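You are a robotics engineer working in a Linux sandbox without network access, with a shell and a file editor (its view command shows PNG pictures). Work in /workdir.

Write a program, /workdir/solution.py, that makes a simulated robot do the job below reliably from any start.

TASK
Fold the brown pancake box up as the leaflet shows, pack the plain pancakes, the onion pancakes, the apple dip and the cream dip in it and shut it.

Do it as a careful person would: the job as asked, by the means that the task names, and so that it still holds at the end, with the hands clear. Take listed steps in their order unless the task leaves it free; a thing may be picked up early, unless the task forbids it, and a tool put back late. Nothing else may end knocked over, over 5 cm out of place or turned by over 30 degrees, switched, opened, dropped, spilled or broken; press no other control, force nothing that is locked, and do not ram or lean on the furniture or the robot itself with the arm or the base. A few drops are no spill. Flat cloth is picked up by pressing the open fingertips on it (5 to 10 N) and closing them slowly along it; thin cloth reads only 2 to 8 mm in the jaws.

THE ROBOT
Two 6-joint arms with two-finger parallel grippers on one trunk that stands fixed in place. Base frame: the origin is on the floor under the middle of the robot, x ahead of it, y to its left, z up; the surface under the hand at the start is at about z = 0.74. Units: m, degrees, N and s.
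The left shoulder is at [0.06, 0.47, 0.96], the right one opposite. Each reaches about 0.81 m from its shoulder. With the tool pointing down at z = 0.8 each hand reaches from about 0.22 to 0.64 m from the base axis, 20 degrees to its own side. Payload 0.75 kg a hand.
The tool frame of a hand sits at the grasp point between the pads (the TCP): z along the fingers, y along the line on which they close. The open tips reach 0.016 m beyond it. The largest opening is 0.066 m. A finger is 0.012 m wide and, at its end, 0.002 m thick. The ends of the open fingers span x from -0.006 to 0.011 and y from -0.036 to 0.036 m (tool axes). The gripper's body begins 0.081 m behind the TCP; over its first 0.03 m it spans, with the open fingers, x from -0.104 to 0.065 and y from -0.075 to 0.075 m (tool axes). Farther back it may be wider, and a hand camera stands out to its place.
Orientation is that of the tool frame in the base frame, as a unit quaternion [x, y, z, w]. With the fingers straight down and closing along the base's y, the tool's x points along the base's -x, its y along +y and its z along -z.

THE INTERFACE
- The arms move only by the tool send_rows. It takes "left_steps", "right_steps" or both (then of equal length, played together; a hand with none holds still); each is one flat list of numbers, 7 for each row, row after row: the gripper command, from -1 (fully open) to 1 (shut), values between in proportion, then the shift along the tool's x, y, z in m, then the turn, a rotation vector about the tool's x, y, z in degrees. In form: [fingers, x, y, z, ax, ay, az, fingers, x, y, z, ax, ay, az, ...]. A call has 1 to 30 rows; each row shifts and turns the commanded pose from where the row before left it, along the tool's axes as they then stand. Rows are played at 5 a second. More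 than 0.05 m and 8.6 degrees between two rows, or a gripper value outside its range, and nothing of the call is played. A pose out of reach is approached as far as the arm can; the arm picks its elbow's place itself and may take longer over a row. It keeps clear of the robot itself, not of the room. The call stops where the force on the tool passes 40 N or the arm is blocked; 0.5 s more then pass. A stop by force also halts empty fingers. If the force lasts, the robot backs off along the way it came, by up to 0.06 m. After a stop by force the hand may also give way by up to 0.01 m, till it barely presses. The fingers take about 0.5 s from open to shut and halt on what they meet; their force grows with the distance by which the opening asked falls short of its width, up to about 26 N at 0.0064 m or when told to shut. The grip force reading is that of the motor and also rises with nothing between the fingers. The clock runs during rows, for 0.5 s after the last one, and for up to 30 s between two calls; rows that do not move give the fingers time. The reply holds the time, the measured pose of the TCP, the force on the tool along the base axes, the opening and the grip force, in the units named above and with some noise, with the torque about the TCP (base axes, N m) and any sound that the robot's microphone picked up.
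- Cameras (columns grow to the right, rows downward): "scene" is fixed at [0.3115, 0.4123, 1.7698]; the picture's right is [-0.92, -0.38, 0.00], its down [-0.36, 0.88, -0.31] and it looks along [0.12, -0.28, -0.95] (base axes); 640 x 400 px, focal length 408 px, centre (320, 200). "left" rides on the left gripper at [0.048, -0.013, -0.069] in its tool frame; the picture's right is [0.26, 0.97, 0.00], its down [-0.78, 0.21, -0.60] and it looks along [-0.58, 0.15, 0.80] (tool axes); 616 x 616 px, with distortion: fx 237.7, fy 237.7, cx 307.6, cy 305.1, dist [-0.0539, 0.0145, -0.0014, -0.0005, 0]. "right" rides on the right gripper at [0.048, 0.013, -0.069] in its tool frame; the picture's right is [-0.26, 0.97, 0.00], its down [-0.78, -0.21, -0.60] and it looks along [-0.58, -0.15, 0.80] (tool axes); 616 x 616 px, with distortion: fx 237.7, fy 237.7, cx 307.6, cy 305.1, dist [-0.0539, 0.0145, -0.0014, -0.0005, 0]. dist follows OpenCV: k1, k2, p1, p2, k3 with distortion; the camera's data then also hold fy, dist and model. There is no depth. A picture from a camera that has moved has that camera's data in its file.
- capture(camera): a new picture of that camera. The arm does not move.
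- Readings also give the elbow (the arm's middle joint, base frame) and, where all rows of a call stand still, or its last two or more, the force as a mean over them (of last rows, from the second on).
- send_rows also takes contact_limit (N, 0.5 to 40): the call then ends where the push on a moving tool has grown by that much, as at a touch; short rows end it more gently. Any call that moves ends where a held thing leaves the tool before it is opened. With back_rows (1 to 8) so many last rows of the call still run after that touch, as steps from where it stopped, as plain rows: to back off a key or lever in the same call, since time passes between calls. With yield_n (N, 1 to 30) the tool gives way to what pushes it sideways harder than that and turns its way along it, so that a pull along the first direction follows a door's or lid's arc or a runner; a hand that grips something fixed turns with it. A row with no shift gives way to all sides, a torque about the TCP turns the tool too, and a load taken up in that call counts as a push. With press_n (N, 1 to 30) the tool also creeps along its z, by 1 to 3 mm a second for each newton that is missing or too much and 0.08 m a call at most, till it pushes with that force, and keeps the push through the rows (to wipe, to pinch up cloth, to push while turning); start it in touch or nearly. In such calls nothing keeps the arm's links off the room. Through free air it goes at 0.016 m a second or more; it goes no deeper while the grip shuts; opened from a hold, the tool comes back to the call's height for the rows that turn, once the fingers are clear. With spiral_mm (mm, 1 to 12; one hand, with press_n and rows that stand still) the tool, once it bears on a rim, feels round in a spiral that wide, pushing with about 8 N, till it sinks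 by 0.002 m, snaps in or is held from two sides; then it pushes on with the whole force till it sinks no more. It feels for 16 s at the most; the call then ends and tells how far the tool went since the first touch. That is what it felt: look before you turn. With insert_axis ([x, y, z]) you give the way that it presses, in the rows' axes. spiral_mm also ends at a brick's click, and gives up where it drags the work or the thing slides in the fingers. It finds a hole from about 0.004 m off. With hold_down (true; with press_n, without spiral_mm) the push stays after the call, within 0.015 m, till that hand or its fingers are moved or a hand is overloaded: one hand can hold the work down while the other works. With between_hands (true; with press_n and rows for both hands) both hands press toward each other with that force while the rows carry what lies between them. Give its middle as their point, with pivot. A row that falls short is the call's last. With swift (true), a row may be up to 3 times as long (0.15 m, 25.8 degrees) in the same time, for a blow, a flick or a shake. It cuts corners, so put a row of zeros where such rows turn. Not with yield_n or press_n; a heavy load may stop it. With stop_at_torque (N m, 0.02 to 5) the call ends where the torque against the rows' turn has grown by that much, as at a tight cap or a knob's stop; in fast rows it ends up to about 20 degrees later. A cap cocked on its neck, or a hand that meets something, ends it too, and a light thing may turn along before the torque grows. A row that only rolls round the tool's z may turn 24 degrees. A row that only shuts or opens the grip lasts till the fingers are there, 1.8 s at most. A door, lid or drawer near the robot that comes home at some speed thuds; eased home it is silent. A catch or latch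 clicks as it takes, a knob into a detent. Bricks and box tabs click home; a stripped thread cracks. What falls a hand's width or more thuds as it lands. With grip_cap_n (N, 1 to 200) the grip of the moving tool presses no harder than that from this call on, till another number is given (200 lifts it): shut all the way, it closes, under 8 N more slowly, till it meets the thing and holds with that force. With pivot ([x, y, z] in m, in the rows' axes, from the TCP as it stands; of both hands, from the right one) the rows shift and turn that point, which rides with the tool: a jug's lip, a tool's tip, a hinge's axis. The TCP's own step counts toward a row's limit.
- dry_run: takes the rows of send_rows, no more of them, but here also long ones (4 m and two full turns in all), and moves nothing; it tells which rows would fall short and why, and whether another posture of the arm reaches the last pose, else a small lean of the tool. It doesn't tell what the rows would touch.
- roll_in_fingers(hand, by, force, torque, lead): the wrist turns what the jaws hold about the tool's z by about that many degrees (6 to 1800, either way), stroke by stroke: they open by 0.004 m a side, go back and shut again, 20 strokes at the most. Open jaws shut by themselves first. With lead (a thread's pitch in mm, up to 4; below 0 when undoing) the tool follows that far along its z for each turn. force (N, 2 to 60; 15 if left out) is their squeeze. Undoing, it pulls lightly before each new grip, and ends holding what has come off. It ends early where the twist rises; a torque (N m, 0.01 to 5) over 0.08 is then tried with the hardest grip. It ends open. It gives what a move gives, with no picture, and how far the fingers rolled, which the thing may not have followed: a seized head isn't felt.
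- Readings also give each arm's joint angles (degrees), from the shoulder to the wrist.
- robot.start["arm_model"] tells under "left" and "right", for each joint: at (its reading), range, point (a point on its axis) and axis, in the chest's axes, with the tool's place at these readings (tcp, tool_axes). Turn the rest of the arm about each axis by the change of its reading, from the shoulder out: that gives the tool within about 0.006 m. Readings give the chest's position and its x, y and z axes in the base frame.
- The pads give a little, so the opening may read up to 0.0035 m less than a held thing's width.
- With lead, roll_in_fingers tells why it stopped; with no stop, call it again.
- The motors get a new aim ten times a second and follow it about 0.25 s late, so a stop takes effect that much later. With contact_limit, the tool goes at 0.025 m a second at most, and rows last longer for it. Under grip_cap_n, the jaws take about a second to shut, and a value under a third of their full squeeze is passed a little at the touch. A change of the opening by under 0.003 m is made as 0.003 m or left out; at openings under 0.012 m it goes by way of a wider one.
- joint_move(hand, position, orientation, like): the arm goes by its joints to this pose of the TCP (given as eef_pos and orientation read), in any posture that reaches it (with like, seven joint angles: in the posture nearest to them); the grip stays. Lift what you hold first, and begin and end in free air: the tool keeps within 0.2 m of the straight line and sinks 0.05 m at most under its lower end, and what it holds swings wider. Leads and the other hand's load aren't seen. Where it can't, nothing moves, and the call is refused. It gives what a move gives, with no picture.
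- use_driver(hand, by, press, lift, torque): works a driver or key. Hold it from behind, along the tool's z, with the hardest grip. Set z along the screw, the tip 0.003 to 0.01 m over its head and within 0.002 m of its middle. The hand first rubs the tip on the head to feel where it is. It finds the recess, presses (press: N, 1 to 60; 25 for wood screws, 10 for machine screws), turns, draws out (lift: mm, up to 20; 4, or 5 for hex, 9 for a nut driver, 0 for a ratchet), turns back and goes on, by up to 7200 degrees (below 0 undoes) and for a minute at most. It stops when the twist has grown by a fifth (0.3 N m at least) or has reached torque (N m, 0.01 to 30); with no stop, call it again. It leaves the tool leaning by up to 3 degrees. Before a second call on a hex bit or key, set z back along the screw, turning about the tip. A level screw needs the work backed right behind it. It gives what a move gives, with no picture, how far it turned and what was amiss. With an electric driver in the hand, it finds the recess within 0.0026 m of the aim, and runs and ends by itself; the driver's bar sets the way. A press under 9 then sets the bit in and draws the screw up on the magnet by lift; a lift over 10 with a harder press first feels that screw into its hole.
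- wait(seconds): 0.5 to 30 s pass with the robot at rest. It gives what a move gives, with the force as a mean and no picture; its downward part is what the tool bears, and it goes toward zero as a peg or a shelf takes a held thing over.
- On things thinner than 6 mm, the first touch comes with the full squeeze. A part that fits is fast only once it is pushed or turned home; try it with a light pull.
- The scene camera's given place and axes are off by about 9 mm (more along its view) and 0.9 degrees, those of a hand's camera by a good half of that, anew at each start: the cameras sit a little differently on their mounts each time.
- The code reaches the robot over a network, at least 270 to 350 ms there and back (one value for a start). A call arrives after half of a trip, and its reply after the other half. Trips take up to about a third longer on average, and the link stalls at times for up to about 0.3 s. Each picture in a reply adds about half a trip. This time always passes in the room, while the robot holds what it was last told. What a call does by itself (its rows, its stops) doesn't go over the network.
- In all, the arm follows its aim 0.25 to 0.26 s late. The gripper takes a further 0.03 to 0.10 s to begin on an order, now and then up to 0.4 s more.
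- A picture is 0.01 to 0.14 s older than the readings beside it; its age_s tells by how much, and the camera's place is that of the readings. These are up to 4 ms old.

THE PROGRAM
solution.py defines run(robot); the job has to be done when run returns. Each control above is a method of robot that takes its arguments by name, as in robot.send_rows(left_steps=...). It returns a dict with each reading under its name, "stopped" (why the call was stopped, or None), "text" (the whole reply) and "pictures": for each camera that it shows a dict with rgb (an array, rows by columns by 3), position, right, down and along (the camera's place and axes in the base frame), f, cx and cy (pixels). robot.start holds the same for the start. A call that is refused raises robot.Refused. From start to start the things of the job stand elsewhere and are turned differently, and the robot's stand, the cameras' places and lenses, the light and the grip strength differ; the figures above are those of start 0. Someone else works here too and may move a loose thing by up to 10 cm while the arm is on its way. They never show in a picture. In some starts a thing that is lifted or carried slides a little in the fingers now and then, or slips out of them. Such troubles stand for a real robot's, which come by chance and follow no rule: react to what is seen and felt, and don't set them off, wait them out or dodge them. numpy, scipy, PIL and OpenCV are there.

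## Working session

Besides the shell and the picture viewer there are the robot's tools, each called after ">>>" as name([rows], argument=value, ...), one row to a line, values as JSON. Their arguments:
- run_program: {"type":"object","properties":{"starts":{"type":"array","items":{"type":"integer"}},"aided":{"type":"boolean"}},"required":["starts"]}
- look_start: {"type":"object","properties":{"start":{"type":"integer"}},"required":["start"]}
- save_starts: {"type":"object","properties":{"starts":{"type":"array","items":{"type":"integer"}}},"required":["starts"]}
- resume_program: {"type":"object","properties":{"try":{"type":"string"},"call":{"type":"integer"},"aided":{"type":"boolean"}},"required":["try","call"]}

Start 0 reads:
clock: 0.0
left_eef_pos: [0.3249, 0.1383, 1.0231]
left_orientation: [0.002, 1.0, 0.006, -0.004]
left_force: [-0.6, 0.8, 1.1]
left_moment: [-0.01, 0.01, 0.01]
left_opening: 0.0659
left_grasp_force: 0.0
left_joint angles: [51.4, 13.5, 0.0, 79.3, 0.0, 88.1, 51.2]
left_elbow: [0.1398, 0.3701, 1.238]
right_eef_pos: [0.3242, -0.1388, 1.0472]
right_orientation: [-0.003, 1.0, -0.006, -0.004]
right_force: [-0.2, 0.3, -0.5]
right_moment: [-0.05, 0.03, 0.04]
right_opening: 0.0659
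right_grasp_force: 0.1
right_joint angles: [51.4, 13.3, 0.0, 75.0, 0.0, 92.6, 51.1]
right_elbow: [0.1391, -0.3708, 1.2381]
chest position: [0.0001, 0.0001, 0.9599]
chest axes: [[1.0, 0.0, 0.0], [0.0, 1.0, 0.0], [0.0, 0.0, 1.0]]
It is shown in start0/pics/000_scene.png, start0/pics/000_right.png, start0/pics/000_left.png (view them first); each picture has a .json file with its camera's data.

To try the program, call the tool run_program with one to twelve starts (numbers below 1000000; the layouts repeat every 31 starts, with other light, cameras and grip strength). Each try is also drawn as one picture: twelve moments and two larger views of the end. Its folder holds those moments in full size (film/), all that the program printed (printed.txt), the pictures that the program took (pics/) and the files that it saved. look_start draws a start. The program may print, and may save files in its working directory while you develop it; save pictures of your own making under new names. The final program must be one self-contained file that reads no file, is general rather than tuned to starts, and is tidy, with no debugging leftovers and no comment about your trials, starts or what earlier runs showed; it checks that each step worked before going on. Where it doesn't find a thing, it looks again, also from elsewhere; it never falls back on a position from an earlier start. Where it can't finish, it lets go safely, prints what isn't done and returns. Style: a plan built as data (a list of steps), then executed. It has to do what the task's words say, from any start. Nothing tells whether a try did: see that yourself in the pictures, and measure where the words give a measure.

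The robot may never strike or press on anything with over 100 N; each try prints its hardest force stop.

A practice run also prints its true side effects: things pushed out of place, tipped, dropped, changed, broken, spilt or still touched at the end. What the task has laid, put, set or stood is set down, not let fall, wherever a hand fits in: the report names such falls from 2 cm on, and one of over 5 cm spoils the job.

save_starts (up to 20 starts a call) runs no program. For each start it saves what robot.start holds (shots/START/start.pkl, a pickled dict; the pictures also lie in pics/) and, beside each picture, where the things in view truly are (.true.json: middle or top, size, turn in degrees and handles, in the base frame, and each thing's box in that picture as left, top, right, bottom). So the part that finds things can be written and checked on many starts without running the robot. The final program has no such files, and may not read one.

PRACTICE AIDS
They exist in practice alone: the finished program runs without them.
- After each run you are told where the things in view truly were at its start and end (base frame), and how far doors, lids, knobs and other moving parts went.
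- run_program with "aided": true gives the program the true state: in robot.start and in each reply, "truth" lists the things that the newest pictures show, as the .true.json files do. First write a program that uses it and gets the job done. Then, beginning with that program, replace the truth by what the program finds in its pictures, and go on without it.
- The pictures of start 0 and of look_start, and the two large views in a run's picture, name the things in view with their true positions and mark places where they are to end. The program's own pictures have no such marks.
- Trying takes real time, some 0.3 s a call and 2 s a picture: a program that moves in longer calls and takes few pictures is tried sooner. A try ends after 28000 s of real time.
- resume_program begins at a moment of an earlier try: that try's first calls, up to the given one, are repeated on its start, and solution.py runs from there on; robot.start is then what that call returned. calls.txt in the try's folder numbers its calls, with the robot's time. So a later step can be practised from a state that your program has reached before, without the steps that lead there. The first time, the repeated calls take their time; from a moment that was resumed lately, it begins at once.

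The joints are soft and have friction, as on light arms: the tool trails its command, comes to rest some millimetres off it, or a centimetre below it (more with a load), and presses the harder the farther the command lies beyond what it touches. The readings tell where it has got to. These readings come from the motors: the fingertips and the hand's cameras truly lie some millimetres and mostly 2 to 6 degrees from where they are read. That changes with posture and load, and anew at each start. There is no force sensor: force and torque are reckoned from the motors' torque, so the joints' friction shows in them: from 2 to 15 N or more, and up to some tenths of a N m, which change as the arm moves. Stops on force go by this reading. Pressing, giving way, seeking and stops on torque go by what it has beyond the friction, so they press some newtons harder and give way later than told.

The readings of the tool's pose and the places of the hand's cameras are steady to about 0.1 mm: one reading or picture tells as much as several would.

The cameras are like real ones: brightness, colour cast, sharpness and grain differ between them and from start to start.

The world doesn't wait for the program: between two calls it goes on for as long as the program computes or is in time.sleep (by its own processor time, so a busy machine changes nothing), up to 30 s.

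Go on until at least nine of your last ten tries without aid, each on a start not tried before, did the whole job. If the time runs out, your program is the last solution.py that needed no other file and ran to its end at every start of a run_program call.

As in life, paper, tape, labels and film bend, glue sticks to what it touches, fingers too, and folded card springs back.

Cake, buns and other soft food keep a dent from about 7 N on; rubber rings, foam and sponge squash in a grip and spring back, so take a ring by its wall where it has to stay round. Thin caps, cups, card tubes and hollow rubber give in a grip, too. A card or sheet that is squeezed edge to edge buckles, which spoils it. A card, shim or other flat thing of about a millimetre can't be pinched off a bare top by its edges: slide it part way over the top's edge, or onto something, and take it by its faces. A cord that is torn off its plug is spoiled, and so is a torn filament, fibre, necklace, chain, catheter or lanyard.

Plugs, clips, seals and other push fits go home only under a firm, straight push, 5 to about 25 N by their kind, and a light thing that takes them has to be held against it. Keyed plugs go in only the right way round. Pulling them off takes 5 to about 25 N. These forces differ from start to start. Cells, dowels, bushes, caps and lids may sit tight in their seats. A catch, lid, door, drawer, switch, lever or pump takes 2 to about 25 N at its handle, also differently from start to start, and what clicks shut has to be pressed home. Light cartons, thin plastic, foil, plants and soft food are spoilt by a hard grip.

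```bash
cd /workdir; ls -laR . | head -50; cat start0/pics/*.json; nproc; free -g; python3 -V
```

```text
.:
total 16
drwxr-xr-x  4 agent agent 4096 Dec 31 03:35 .
drwxr-xr-x 22 root  root  4096 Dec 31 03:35 ..
drwxr-xr-x  2 agent agent 4096 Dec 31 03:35 pics
drwxr-xr-x  3 agent agent 4096 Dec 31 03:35 start0

./pics:
total 8
drwxr-xr-x 2 agent agent 4096 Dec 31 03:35 .
drwxr-xr-x 4 agent agent 4096 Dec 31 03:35 ..

./start0:
total 12
drwxr-xr-x 3 agent agent 4096 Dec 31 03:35 .
drwxr-xr-x 4 agent agent 4096 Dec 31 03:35 ..
drwxr-xr-x 2 agent agent 4096 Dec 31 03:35 pics

./start0/pics:
total 1444
drwxr-xr-x 2 agent agent   4096 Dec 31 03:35 .
drwxr-xr-x 3 agent agent   4096 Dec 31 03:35 ..
-rw-r--r-- 1 agent agent    275 Jan  1  1970 000_left.json
-rw-r--r-- 1 agent agent 557113 Jan  1  1970 000_left.png
-rw-r--r-- 1 agent agent    279 Jan  1  1970 000_right.json
-rw-r--r-- 1 agent agent 527705 Jan  1  1970 000_right.png
-rw-r--r-- 1 agent agent    198 Jan  1  1970 000_scene.json
-rw-r--r-- 1 agent agent 367320 Jan  1  1970 000_scene.png
{"position": [0.2787, 0.1259, 1.093], "right": [-0.2534, 0.9672, 0.0148], "down": [0.7811, 0.1956, 0.5931], "along": [0.5707, 0.1618, -0.805], "f": 237.7, "cx": 307.6, "cy": 305.1, "fy": 237.7, "dist": [-0.0539, 0.0145, -0.0014, -0.0005, 0], "model": "radial", "age_s": 0.05}{"position": [0.2771, -0.1262, 1.1175], "right": [0.2505, 0.968, -0.0135], "down": [0.7816, -0.194, 0.5929], "along": [0.5713, -0.1592, -0.8052], "f": 237.7, "cx": 307.6, "cy": 305.1, "fy": 237.7, "dist": [-0.0539, 0.0145, -0.0014, -0.0005, 0], "model": "radial", "age_s": 0.027}{"position": [0.3115, 0.4123, 1.7698], "right": [-0.9236, -0.3834, 0.0], "down": [-0.365, 0.8794, -0.3057], "along": [0.1172, -0.2824, -0.9521], "f": 408.1, "cx": 320.0, "cy": 200.0, "age_s":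 0.015}2
               total        used        free      shared  buff/cache   available
Mem:               3           0           3           0           0           3
Swap:              0           0           0
Python 3.13.15
```

View /workdir/start0/pics/000_scene.png

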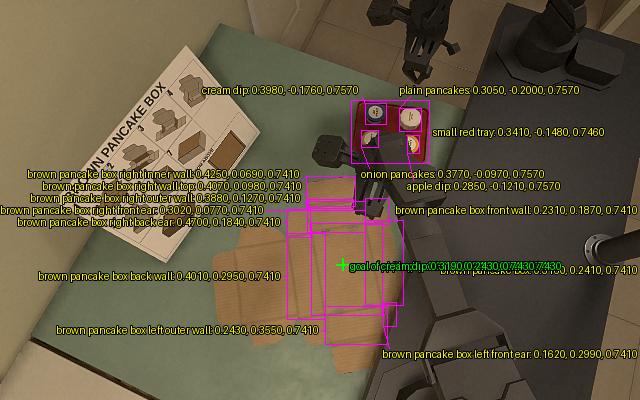

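View /workdir/start0/pics/000_right.png

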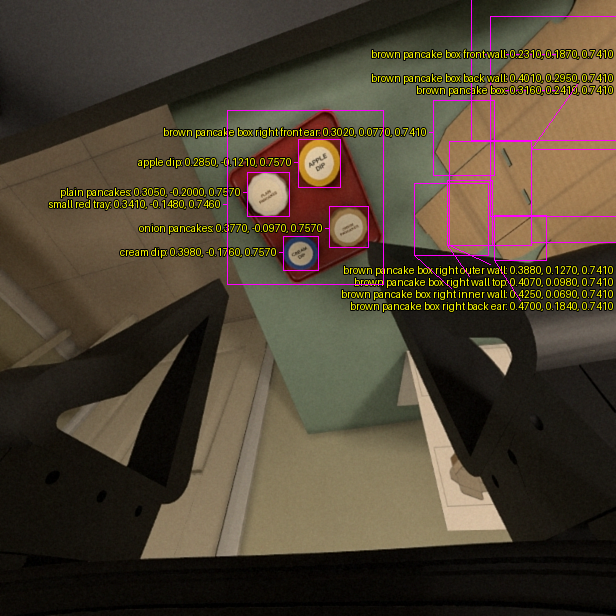

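View /workdir/start0/pics/000_left.png

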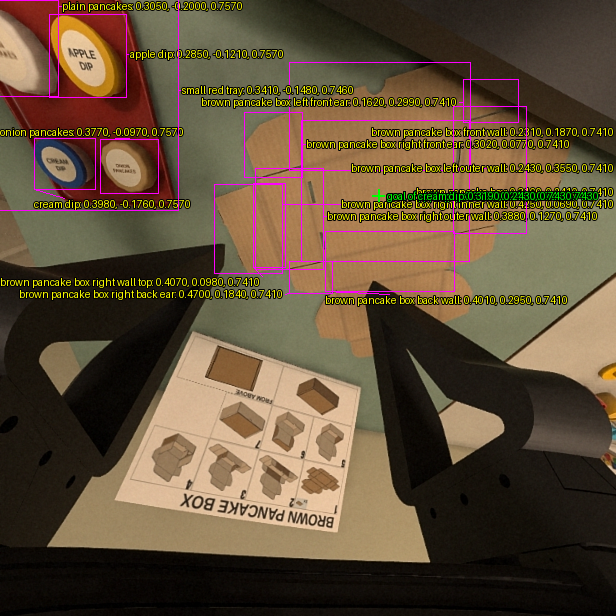

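>>> save_starts(starts=[0,1,2,3,4,5,6,7,8,9,10,11,12,13,14,15,16,17,18,19])

```text
shots/0: start.pkl, pics/000_scene.true.json, pics/000_right.true.json, pics/000_left.true.json
shots/1: start.pkl, pics/000_scene.true.json, pics/000_right.true.json, pics/000_left.true.json
shots/2: start.pkl, pics/000_scene.true.json, pics/000_right.true.json, pics/000_left.true.json
shots/3: start.pkl, pics/000_scene.true.json, pics/000_right.true.json, pics/000_left.true.json
shots/4: start.pkl, pics/000_scene.true.json, pics/000_right.true.json, pics/000_left.true.json
shots/5: start.pkl, pics/000_scene.true.json, pics/000_right.true.json, pics/000_left.true.json
shots/6: start.pkl, pics/000_scene.true.json, pics/000_right.true.json, pics/000_left.true.json
shots/7: start.pkl, pics/000_scene.true.json, pics/000_right.true.json, pics/000_left.true.json
shots/8: start.pkl, pics/000_scene.true.json, pics/000_right.true.json, pics/000_left.true.json
shots/9: start.pkl, pics/000_scene.true.json, pics/000_right.true.json, pics/000_left.true.json
shots/10: start.pkl, pics/000_scene.true.json, pics/000_right.true.json, pics/000_left.true.json
shots/11: start.pkl, pics/000_scene.true.json, pics/000_right.true.json, pics/000_left.true.json
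shots/12: start.pkl, pics/000_scene.true.json, pics/000_right.true.json, pics/000_left.true.json
shots/13: start.pkl, pics/000_scene.true.json, pics/000_right.true.json, pics/000_left.true.json
shots/14: start.pkl, pics/000_scene.true.json, pics/000_right.true.json, pics/000_left.true.json
shots/15: start.pkl, pics/000_scene.true.json, pics/000_right.true.json, pics/000_left.true.json
shots/16: start.pkl, pics/000_scene.true.json, pics/000_right.true.json, pics/000_left.true.json
shots/17: start.pkl, pics/000_scene.true.json, pics/000_right.true.json, pics/000_left.true.json
shots/18: start.pkl, pics/000_scene.true.json, pics/000_right.true.json, pics/000_left.true.json
shots/19: start.pkl, pics/000_scene.true.json, pics/000_right.true.json, pics/000_left.true.json
```

```bash
cd /workdir; ls shots/0 shots/0/pics; cat shots/0/pics/000_scene.true.json; echo; python3 -c "
import pickle
d=pickle.load(open('shots/0/start.pkl','rb'))
for k,v in d.items():
    if k=='pictures':
        for c,p in v.items(): print(c,{kk:(vv if kk!='rgb' else vv.shape) for kk,vv in p.items()})
    else: print(k,':',v)
"; pip list 2>/dev/null
```

```text
shots/0:
pics
start.pkl

shots/0/pics:
000_left.json
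000_left.png
000_left.true.json
000_right.json
000_right.png
000_right.true.json
000_scene.json
000_scene.png
000_scene.true.json
{"time_s": 0.0, "things": [{"name": "brown pancake box", "centre": [0.316, 0.241, 0.741], "size": [0.206, 0.138, 0.003], "yaw": -58.0, "tilt": 0, "foot_top_z": [0.74, 0.743], "box": [311, 223, 382, 315]}, {"name": "plain pancakes", "centre": [0.305, -0.2, 0.757], "size": [0.057, 0.057, 0.026], "yaw": 105.0, "tilt": 0, "foot_top_z": [0.744, 0.77], "box": [399, 108, 421, 131]}, {"name": "brown pancake box inside", "top": [0.319, 0.243, 0.743], "size": [0.162, 0.111], "yaw": -58.0}, {"name": "onion pancakes", "centre": [0.377, -0.097, 0.757], "size": [0.057, 0.057, 0.026], "yaw": 105.0, "tilt": 0, "foot_top_z": [0.744, 0.77], "box": [361, 130, 378, 147]}, {"name": "apple dip", "centre": [0.285, -0.121, 0.757], "size": [0.055, 0.055, 0.027], "yaw": 105.0, "tilt": 0, "foot_top_z": [0.744, 0.771], "box": [407, 135, 419, 153]}, {"name": "cream dip", "centre": [0.398, -0.176, 0.757], "size": [0.055, 0.055, 0.027], "yaw": 105.0, "tilt": 0, "foot_top_z": [0.744, 0.771], "box": [365, 103, 386, 124]}, {"name": "brown pancake box right front ear", "centre": [0.302, 0.077, 0.741], "handles": [[0.32, 0.058, 0.741]], "moves": "turns", "axis": [-0.84, -0.54, 0.0], "pivot": [0.284, 0.103, 0.741], "now": -0.0, "shut_open": [90.0, 0.0], "box": [365, 198, 388, 224]}, {"name": "brown pancake box right outer wall", "centre": [0.388, 0.127, 0.741], "moves": "turns", "axis": [-0.84, -0.54, 0.0], "pivot": [0.371, 0.154, 0.741], "now": 0.0, "shut_open": [90.0, 0.0], "box": [307, 201, 365, 232]}, {"name": "brown pancake box right wall top", "centre": [0.407, 0.098, 0.741], "moves": "turns", "axis": [-0.84, -0.54, 0.0], "pivot": [0.405, 0.101, 0.741], "now": 0.0, "shut_open":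 [90.0, 0.0], "box": [308, 199, 353, 208]}, {"name": "brown pancake box front wall", "centre": [0.231, 0.187, 0.741], "moves": "turns", "axis": [-0.54, 0.84, 0.0], "pivot": [0.257, 0.204, 0.741], "now": 0.0, "shut_open": [90.0, 0.0], "box": [365, 220, 403, 305]}, {"name": "brown pancake box right inner wall", "centre": [0.425, 0.069, 0.741], "handles": [[0.438, 0.049, 0.741]], "moves": "turns", "axis": [-0.84, -0.54, 0.0], "pivot": [0.409, 0.095, 0.741], "now": 0.0, "shut_open": [90.0, 0.0], "box": [306, 176, 355, 206]}, {"name": "small red tray", "centre": [0.341, -0.148, 0.746], "size": [0.17, 0.2, 0.012], "yaw": 105.0, "tilt": 0, "foot_top_z": [0.74, 0.752], "box": [351, 100, 429, 163]}, {"name": "brown pancake box right back ear", "centre": [0.47, 0.184, 0.741], "handles": [[0.48, 0.16, 0.741]], "moves": "turns", "axis": [-0.84, -0.54, 0.0], "pivot": [0.455, 0.211, 0.741], "now": 0.0, "shut_open": [90.0, 0.0], "box": [287, 209, 310, 237]}, {"name": "brown pancake box back wall", "centre": [0.401, 0.295, 0.741], "moves": "turns", "axis": [0.54, -0.84, 0.0], "pivot": [0.374, 0.278, 0.741], "now": -0.0, "shut_open": [90.0, 0.0], "box": [287, 233, 325, 319]}, {"name": "brown pancake box left front ear", "centre": [0.162, 0.299, 0.741], "handles": [[0.151, 0.322, 0.741]], "moves": "turns", "axis": [0.84, 0.54, 0.0], "pivot": [0.177, 0.271, 0.741], "now": -0.0, "shut_open": [90.0, 0.0], "box": [383, 302, 396, 326]}, {"name": "brown pancake box left outer wall", "centre": [0.243, 0.355, 0.741], "moves": "turns", "axis": [0.84, 0.54, 0.0], "pivot": [0.26, 0.328, 0.741], "now": 0.0, "shut_open": [90.0, 0.0], "box": [325, 306, 387, 344]}]}
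stopped : None
text : clock: 0.0
left_eef_pos: [0.3249, 0.1383, 1.0231]
left_orientation: [0.002, 1.0, 0.006, -0.004]
left_force: [-0.6, 0.8, 1.1]
left_moment: [-0.01, 0.01, 0.01]
left_opening: 0.0659
left_grasp_force: 0.0
left_joint angles: [51.4, 13.5, 0.0, 79.3, 0.0, 88.1, 51.2]
left_elbow: [0.1398, 0.3701, 1.238]
right_eef_pos: [0.3242, -0.1388, 1.0472]
right_orientation: [-0.003, 1.0, -0.006, -0.004]
right_force: [-0.2, 0.3, -0.5]
right_moment: [-0.05, 0.03, 0.04]
right_opening: 0.0659
right_grasp_force: 0.1
right_joint angles: [51.4, 13.3, 0.0, 75.0, 0.0, 92.6, 51.1]
right_elbow: [0.1391, -0.3708, 1.2381]
chest position: [0.0001, 0.0001, 0.9599]
chest axes: [[1.0, 0.0, 0.0], [0.0, 1.0, 0.0], [0.0, 0.0, 1.0]]
clock : 0.0
left_eef_pos : [0.3249, 0.1383, 1.0231]
left_orientation : [0.002, 1.0, 0.006, -0.004]
left_force : [-0.6, 0.8, 1.1]
left_moment : [-0.01, 0.01, 0.01]
left_opening : 0.0659
left_grasp_force : 0.0
left_joint angles : [51.4, 13.5, 0.0, 79.3, 0.0, 88.1, 51.2]
left_elbow : [0.1398, 0.3701, 1.238]
right_eef_pos : [0.3242, -0.1388, 1.0472]
right_orientation : [-0.003, 1.0, -0.006, -0.004]
right_force : [-0.2, 0.3, -0.5]
right_moment : [-0.05, 0.03, 0.04]
right_opening : 0.0659
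right_grasp_force : 0.1
right_joint angles : [51.4, 13.3, 0.0, 75.0, 0.0, 92.6, 51.1]
right_elbow : [0.1391, -0.3708, 1.2381]
chest position : [0.0001, 0.0001, 0.9599]
chest axes : [[1.0, 0.0, 0.0], [0.0, 1.0, 0.0], [0.0, 0.0, 1.0]]
scene {'position': array([0.3115, 0.4123, 1.7698]), 'right': array([-0.9236, -0.3834,  0.    ]), 'down': array([-0.365 ,  0.8794, -0.3057]), 'along': array([ 0.1172, -0.2824, -0.9521]), 'f': 408.1, 'cx': 320.0, 'cy': 200.0, 'age_s': 0.015, 'rgb': (400, 640, 3)}
right {'position': array([ 0.2771, -0.1262,  1.1175]), 'right': array([ 0.2505,  0.968 , -0.0135]), 'down': array([ 0.7816, -0.194 ,  0.5929]), 'along': array([ 0.5713, -0.1592, -0.8052]), 'f': 237.7, 'cx': 307.6, 'cy': 305.1, 'fy': 237.7, 'dist': array([-0.0539,  0.0145, -0.0014, -0.0005,  0.    ]), 'model': 'radial', 'age_s': 0.027, 'rgb': (616, 616, 3)}
left {'position': array([0.2787, 0.1259, 1.093 ]), 'right': array([-0.2534,  0.9672,  0.0148]), 'down': array([0.7811, 0.1956, 0.5931]), 'along': array([ 0.5707,  0.1618, -0.805 ]), 'f': 237.7, 'cx': 307.6, 'cy': 305.1, 'fy': 237.7, 'dist': array([-0.0539,  0.0145, -0.0014, -0.0005,  0.    ]), 'model': 'radial', 'age_s': 0.05, 'rgb': (616, 616, 3)}
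arm_model : {'left': {'at': [51.41, 13.5, 0.0, 79.34, -0.04, 88.08, 51.19], 'range': [[-175.0, 175.0], [-104.0, 70.0], [0.0, 0.0], [2.0, 178.0], [-175.0, 175.0], [-105.0, 126.0], [-175.0, 175.0]], 'point': [[0.06, 0.47, -0.048], [0.06, 0.47, 0.0], [0.06, 0.47, 0.0], [0.1398, 0.37, 0.2778], [0.2644, 0.2139, 0.2679], [0.3267, 0.1358, 0.263], [0.3257, 0.1372, 0.1582]], 'axis': [[0.0, 0.0, -1.0], [0.7816, 0.6238, 0.0], [0.0, 0.0, 0.0], [0.7816, 0.6238, 0.0], [-0.623, 0.7806, 0.0495], [0.7816, 0.6238, 0.0007], [0.0094, -0.013, 0.9999]], 'slides': [False, False, False, False, False, False, False], 'tcp': [0.3249, 0.1384, 0.0632], 'tool_axes': [[-1.0, 0.0029, 0.0087], [0.003, 0.9999, 0.013], [-0.0086, 0.013, -0.9999]]}, 'right': {'at': [51.42, 13.29, 0.0, 75.03, -0.03, 92.57, 51.08], 'range': [[-175.0, 175.0], [-104.0, 70.0], [0.0, 0.0], [2.0, 178.0], [-175.0, 175.0], [-105.0, 126.0], [-175.0, 175.0]], 'point': [[0.06, -0.47, -0.0481], [0.06, -0.47, 0.0], [0.06, -0.47, 0.0], [0.1392, -0.3708, 0.2783], [0.2638, -0.2145, 0.2841], [0.3262, -0.1364, 0.2871], [0.3252, -0.1377, 0.1823]], 'axis': [[0.0, 0.0, 1.0], [-0.7817, 0.6237, 0.0], [0.0, 0.0, 0.0], [-0.7817, 0.6237, 0.0], [0.6234, 0.7814, 0.0293], [-0.7817, 0.6237, -0.0006], [-0.0093, -0.0125, -0.9999]], 'slides': [False, False, False, False, False, False, False], 'tcp': [0.3244, -0.1389, 0.0873], 'tool_axes': [[-1.0, -0.005, 0.0085], [-0.0051, 0.9999, -0.0124], [-0.0085, -0.0125, -0.9999]]}}
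```

View /workdir/shots/0/pics/000_scene.png

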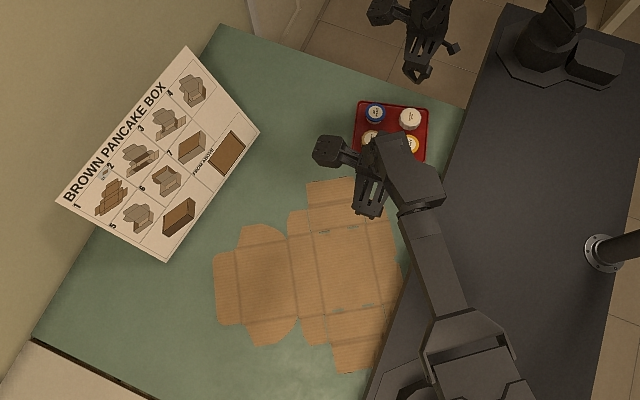

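```bash
cd /workdir; python3 -c "
from PIL import Image
import numpy as np
ims=[Image.open(f'shots/{i}/pics/000_scene.png') for i in range(20)]
for k in range(2):
    W=Image.new('RGB',(640*3,400*3))
    for j in range(9):
        W.paste(ims[k*9+j+1],(640*(j%3),400*(j//3)))
    W.save(f'pics/m{k}.png')
im=Image.open('shots/0/pics/000_left.png').crop((100,320,380,550)).rotate(180).resize((1400,1150),Image.LANCZOS); im.save('pics/leaf.png')
"
for i in $(seq 0 19); do python3 - <<E
import json
d={}
for c in ['scene','left','right']:
    for t in json.load(open('shots/$i/pics/000_%s.true.json'%c))['things']: d[t['name']]=t
b=d.get('brown pancake box'); 
print($i,b and (b['centre'],b['size'],b['yaw']), [(k,v['centre'],v['size']) for k,v in d.items() if 'tray' in k], [k for k in d if 'box' not in k])
E
done
```

```text
0 ([0.316, 0.241, 0.741], [0.206, 0.138, 0.003], -58.0) [('small red tray', [0.341, -0.148, 0.746], [0.17, 0.2, 0.012])] ['plain pancakes', 'onion pancakes', 'apple dip', 'cream dip', 'small red tray']
1 ([0.343, 0.303, 0.741], [0.206, 0.138, 0.003], -124.0) [('small red tray', [0.377, -0.099, 0.746], [0.17, 0.2, 0.012])] ['plain pancakes', 'onion pancakes', 'apple dip', 'cream dip', 'small red tray']
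2 ([0.328, 0.255, 0.741], [0.206, 0.138, 0.003], -89.0) [('small red tray', [0.433, -0.107, 0.746], [0.17, 0.2, 0.012])] ['plain pancakes', 'onion pancakes', 'apple dip', 'cream dip', 'small red tray']
3 ([0.397, 0.256, 0.741], [0.206, 0.138, 0.003], -79.0) [('small red tray', [0.462, -0.069, 0.746], [0.17, 0.2, 0.012])] ['plain pancakes', 'onion pancakes', 'apple dip', 'cream dip', 'small red tray']
4 ([0.337, 0.255, 0.741], [0.206, 0.138, 0.003], -106.0) [('small red tray', [0.411, -0.179, 0.746], [0.17, 0.2, 0.012])] ['plain pancakes', 'onion pancakes', 'apple dip', 'cream dip', 'small red tray']
5 ([0.386, 0.268, 0.741], [0.206, 0.138, 0.003], -78.0) [('small red tray', [0.495, -0.106, 0.746], [0.17, 0.2, 0.012])] ['plain pancakes', 'onion pancakes', 'apple dip', 'cream dip', 'small red tray']
6 ([0.304, 0.177, 0.741], [0.206, 0.138, 0.003], -73.0) [('small red tray', [0.424, -0.253, 0.746], [0.17, 0.2, 0.012])] ['plain pancakes', 'onion pancakes', 'apple dip', 'cream dip', 'small red tray']
7 ([0.345, 0.21, 0.741], [0.206, 0.138, 0.003], -85.0) [('small red tray', [0.466, -0.165, 0.746], [0.17, 0.2, 0.012])] ['plain pancakes', 'onion pancakes', 'apple dip', 'cream dip', 'small red tray']
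8 ([0.349, 0.262, 0.741], [0.206, 0.138, 0.003], -79.0) [('small red tray', [0.491, -0.084, 0.746], [0.17, 0.2, 0.012])] ['plain pancakes', 'onion pancakes', 'apple dip', 'cream dip', 'small red tray']
9 ([0.449, 0.344, 0.741], [0.206, 0.138, 0.003], -56.0) [('small red tray', [0.528, -0.047, 0.746], [0.17, 0.2, 0.012])] ['plain pancakes', 'onion pancakes', 'apple dip', 'cream dip', 'small red tray']
10 ([0.309, 0.284, 0.741], [0.206, 0.138, 0.003], -107.0) [('small red tray', [0.446, -0.081, 0.746], [0.17, 0.2, 0.012])] ['plain pancakes', 'onion pancakes', 'apple dip', 'cream dip', 'small red tray']
11 ([0.35, 0.166, 0.741], [0.206, 0.138, 0.003], -55.0) [('small red tray', [0.508, -0.212, 0.746], [0.17, 0.2, 0.012])] ['plain pancakes', 'onion pancakes', 'apple dip', 'cream dip', 'small red tray']
12 ([0.397, 0.232, 0.741], [0.206, 0.138, 0.003], -76.0) [] ['plain pancakes', 'onion pancakes', 'apple dip', 'cream dip']
13 ([0.341, 0.166, 0.741], [0.206, 0.138, 0.003], -86.0) [('small red tray', [0.528, -0.171, 0.746], [0.17, 0.2, 0.012])] ['plain pancakes', 'onion pancakes', 'apple dip', 'cream dip', 'small red tray']
14 ([0.439, 0.222, 0.741], [0.206, 0.138, 0.003], -56.0) [('small red tray', [0.415, -0.107, 0.746], [0.17, 0.2, 0.012])] ['plain pancakes', 'onion pancakes', 'apple dip', 'cream dip', 'small red tray']
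15 ([0.382, 0.226, 0.741], [0.206, 0.138, 0.003], -58.0) [] ['plain pancakes', 'onion pancakes', 'apple dip', 'cream dip']
16 ([0.336, 0.235, 0.741], [0.206, 0.138, 0.003], -92.0) [] ['plain pancakes', 'onion pancakes', 'apple dip', 'cream dip']
17 ([0.369, 0.235, 0.741], [0.206, 0.138, 0.003], -69.0) [('small red tray', [0.517, -0.137, 0.746], [0.17, 0.2, 0.012])] ['plain pancakes', 'onion pancakes', 'apple dip', 'cream dip', 'small red tray']
18 ([0.329, 0.253, 0.741], [0.206, 0.138, 0.003], -112.0) [('small red tray', [0.346, -0.116, 0.746], [0.17, 0.2, 0.012])] ['plain pancakes', 'onion pancakes', 'apple dip', 'cream dip', 'small red tray']
19 ([0.376, 0.162, 0.741], [0.206, 0.138, 0.003], -65.0) [] ['plain pancakes', 'onion pancakes', 'apple dip', 'cream dip']
```

View /workdir/pics/m0.png

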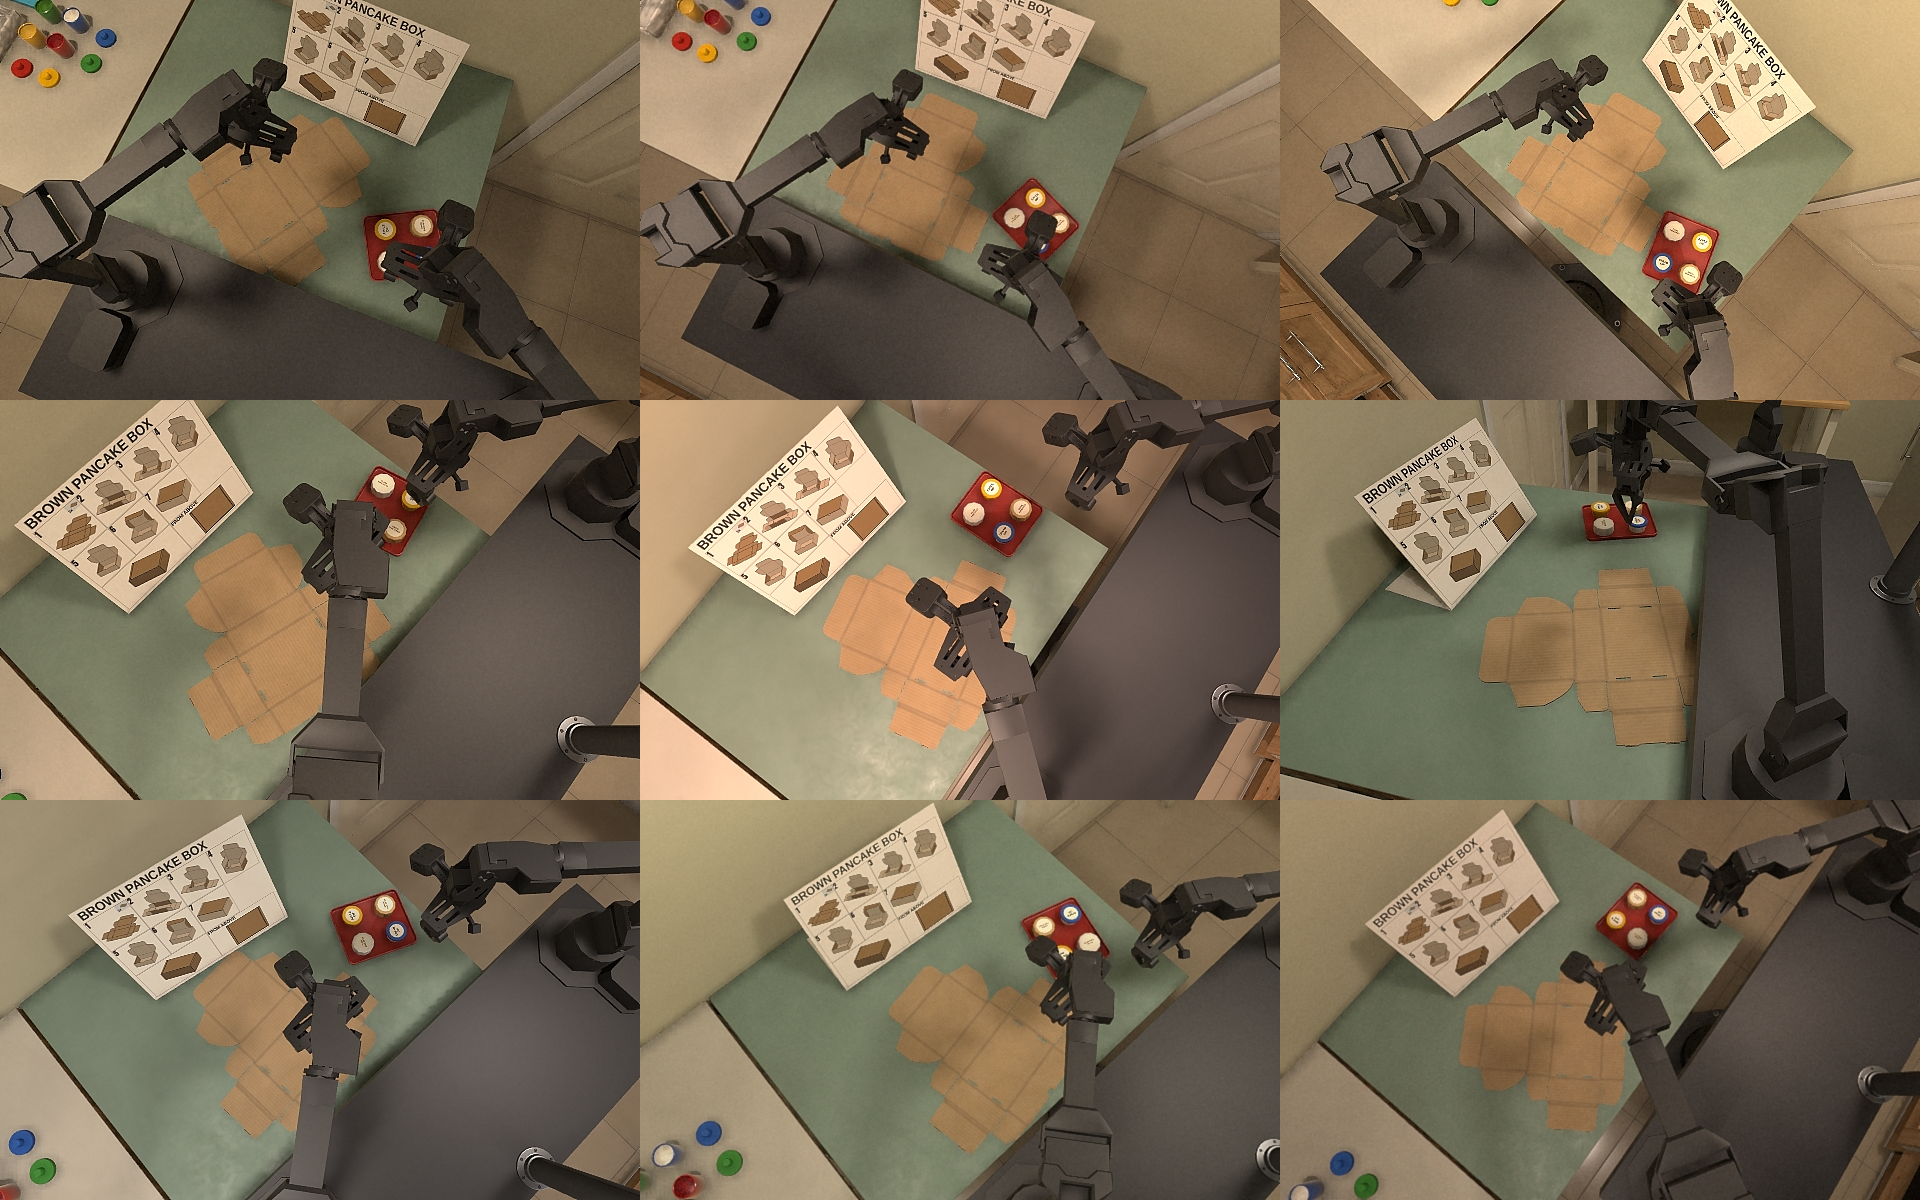

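View /workdir/pics/leaf.png

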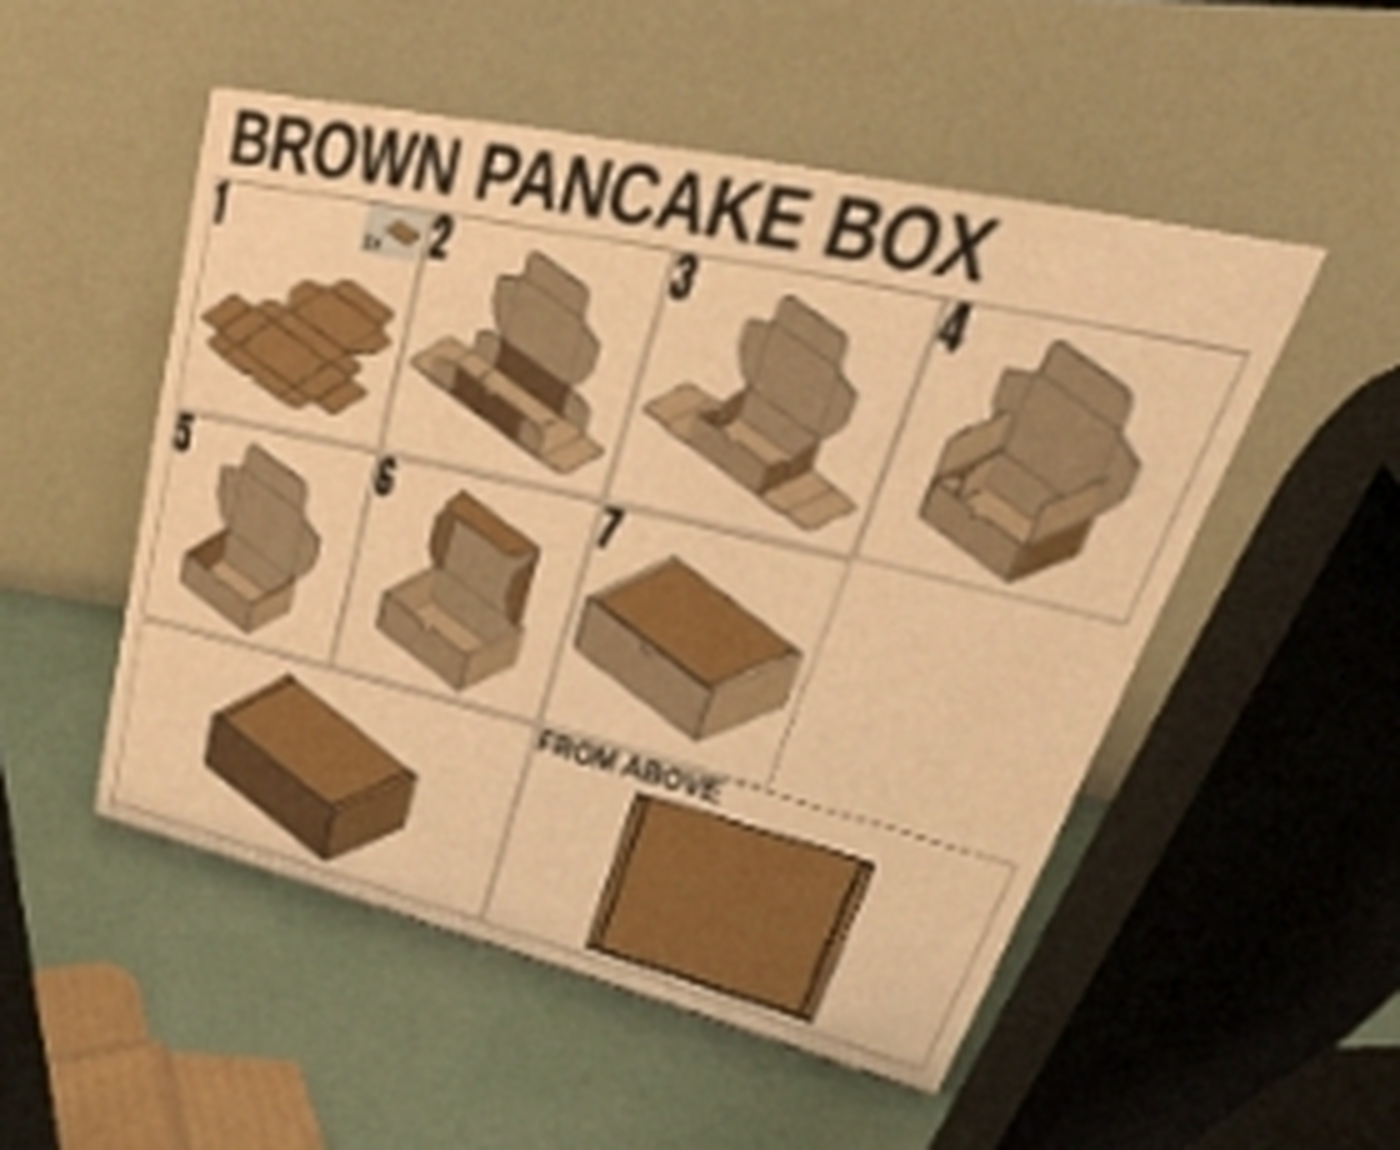

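```bash
cd /workdir; cat > geo0.py <<'E'
import json,numpy as np,collections
acc=collections.defaultdict(lambda: collections.defaultdict(list))
keys=set()
for i in range(20):
    d={}
    for c in ['scene','left','right']:
        for t in json.load(open(f'shots/{i}/pics/000_{c}.true.json'))['things']: d[t['name']]=t
    b=d['brown pancake box']; 
    # yaw from pivots
    y=np.radians(b['yaw'])
    ax=[(k,v) for k,v in d.items() if 'axis' in v]
    c=np.array(b['centre']); c[2]=0.74
    R=np.array([[np.cos(y),-np.sin(y),0],[np.sin(y),np.cos(y),0],[0,0,1]])
    for k,v in d.items():
        keys|=set(v)
        if 'box' in k:
            for f in ['centre','pivot','top']:
                if f in v: acc[k][f].append(R.T@(np.array(v[f])-c))
            if 'handles' in v: acc[k]['h'].append(R.T@(np.array(v['handles'][0])-c))
            if 'axis' in v: acc[k]['axis'].append(R.T@np.array(v['axis'])/1000); acc[k]['so'].append(np.array(v['shut_open'])/1000); acc[k]['now'].append([v['now']/1000])
np.set_printoptions(precision=1,suppress=True)
for k in sorted(acc):
    print(k[18:],len(next(iter(acc[k].values()))),{f:(np.mean(x,0)*1000).round(1).tolist() for f,x in acc[k].items()})
print(keys)
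E
python3 geo0.py
```

```text
 20 {'centre': [0.0, 0.0, 1.0]}
back wall 20 {'centre': [-0.1, 100.6, 1.0], 'pivot': [-0.1, 68.9, 1.0], 'axis': [1.0, 0.0, 0.0], 'so': [90.0, 0.0], 'now': [0.0]}
front wall 17 {'centre': [0.0, -100.3, 1.0], 'pivot': [0.2, -69.0, 1.0], 'axis': [-1.0, -0.0, 0.0], 'so': [90.0, 0.0], 'now': [0.0]}
inside 20 {'top': [-0.0, 4.0, 3.0]}
left back ear 6 {'centre': [-131.4, 98.8, 1.0], 'pivot': [-99.9, 100.8, 1.0], 'h': [-156.9, 94.8, 1.0], 'axis': [-0.0, 1.0, 0.0], 'so': [90.0, 0.0], 'now': [0.0]}
left front ear 13 {'centre': [-131.0, -99.2, 1.0], 'pivot': [-99.9, -101.3, 1.0], 'h': [-156.8, -95.4, 1.0], 'axis': [-0.0, 1.0, 0.0], 'so': [90.0, 0.0], 'now': [0.0]}
left inner wall 3 {'centre': [-204.3, -1.5, 1.0], 'pivot': [-173.0, -1.5, 1.0], 'h': [-227.1, -2.0, 1.0], 'axis': [-0.0, 1.0, 0.0], 'so': [90.0, 0.0], 'now': [0.0]}
left lid wing 5 {'centre': [-115.9, 200.8, 1.0], 'pivot': [-92.6, 197.3, 1.0], 'h': [-138.6, 216.0, 1.0], 'axis': [-0.0, 1.0, 0.0], 'so': [90.0, 0.0], 'now': [0.0]}
left outer wall 17 {'centre': [-135.1, -0.2, 1.0], 'pivot': [-103.4, -0.1, 1.0], 'axis': [-0.0, 1.0, 0.0], 'so': [90.0, 0.0], 'now': [0.0]}
left wall top 8 {'centre': [-170.0, -0.6, 1.0], 'pivot': [-166.6, -0.6, 1.0], 'axis': [-0.0, 1.0, 0.0], 'so': [90.0, 0.0], 'now': [0.0]}
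lid 9 {'centre': [-0.3, 199.2, 1.0], 'pivot': [-0.4, 131.7, 1.0], 'axis': [1.0, 0.0, 0.0], 'so': [90.0, 0.0], 'now': [0.0]}
right back ear 17 {'centre': [131.0, 99.2, 1.0], 'pivot': [99.9, 101.3, 1.0], 'h': [156.8, 95.1, 1.0], 'axis': [-0.0, -1.0, 0.0], 'so': [90.0, 0.0], 'now': [0.0]}
right front ear 14 {'centre': [131.0, -99.3, 1.0], 'pivot': [99.9, -101.2, 1.0], 'h': [156.9, -95.3, 1.0], 'axis': [0.0, -1.0, 0.0], 'so': [90.0, 0.0], 'now': [0.0]}
right inner wall 15 {'centre': [204.2, -0.0, 1.0], 'pivot': [173.2, 0.1, 1.0], 'h': [227.3, 0.0, 1.0], 'axis': [0.0, -1.0, 0.0], 'so': [90.0, 0.0], 'now': [0.0]}
right lid wing 7 {'centre': [115.7, 201.2, 1.0], 'pivot': [92.4, 197.7, 1.0], 'h': [138.1, 216.3, 1.0], 'axis': [-0.0, -1.0, 0.0], 'so': [90.0, 0.0], 'now': [0.0]}
right outer wall 16 {'centre': [135.0, -0.1, 1.0], 'pivot': [103.3, 0.1, 1.0], 'axis': [0.0, -1.0, 0.0], 'so': [90.0, 0.0], 'now': [0.0]}
right wall top 16 {'centre': [169.9, -0.1, 1.0], 'pivot': [166.2, 0.0, 1.0], 'axis': [-0.0, -1.0, 0.0], 'so': [90.0, 0.0], 'now': [0.0]}
tuck flap 1 {'centre': [2.0, 294.5, 1.0], 'pivot': [2.2, 266.3, 1.0], 'h': [2.2, 314.4, 1.0], 'axis': [1.0, -0.0, 0.0], 'so': [90.0, 0.0], 'now': [0.0]}
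{'handles', 'pivot', 'box', 'shut_open', 'now', 'top', 'name', 'size', 'yaw', 'tilt', 'foot_top_z', 'axis', 'centre', 'moves'}
```

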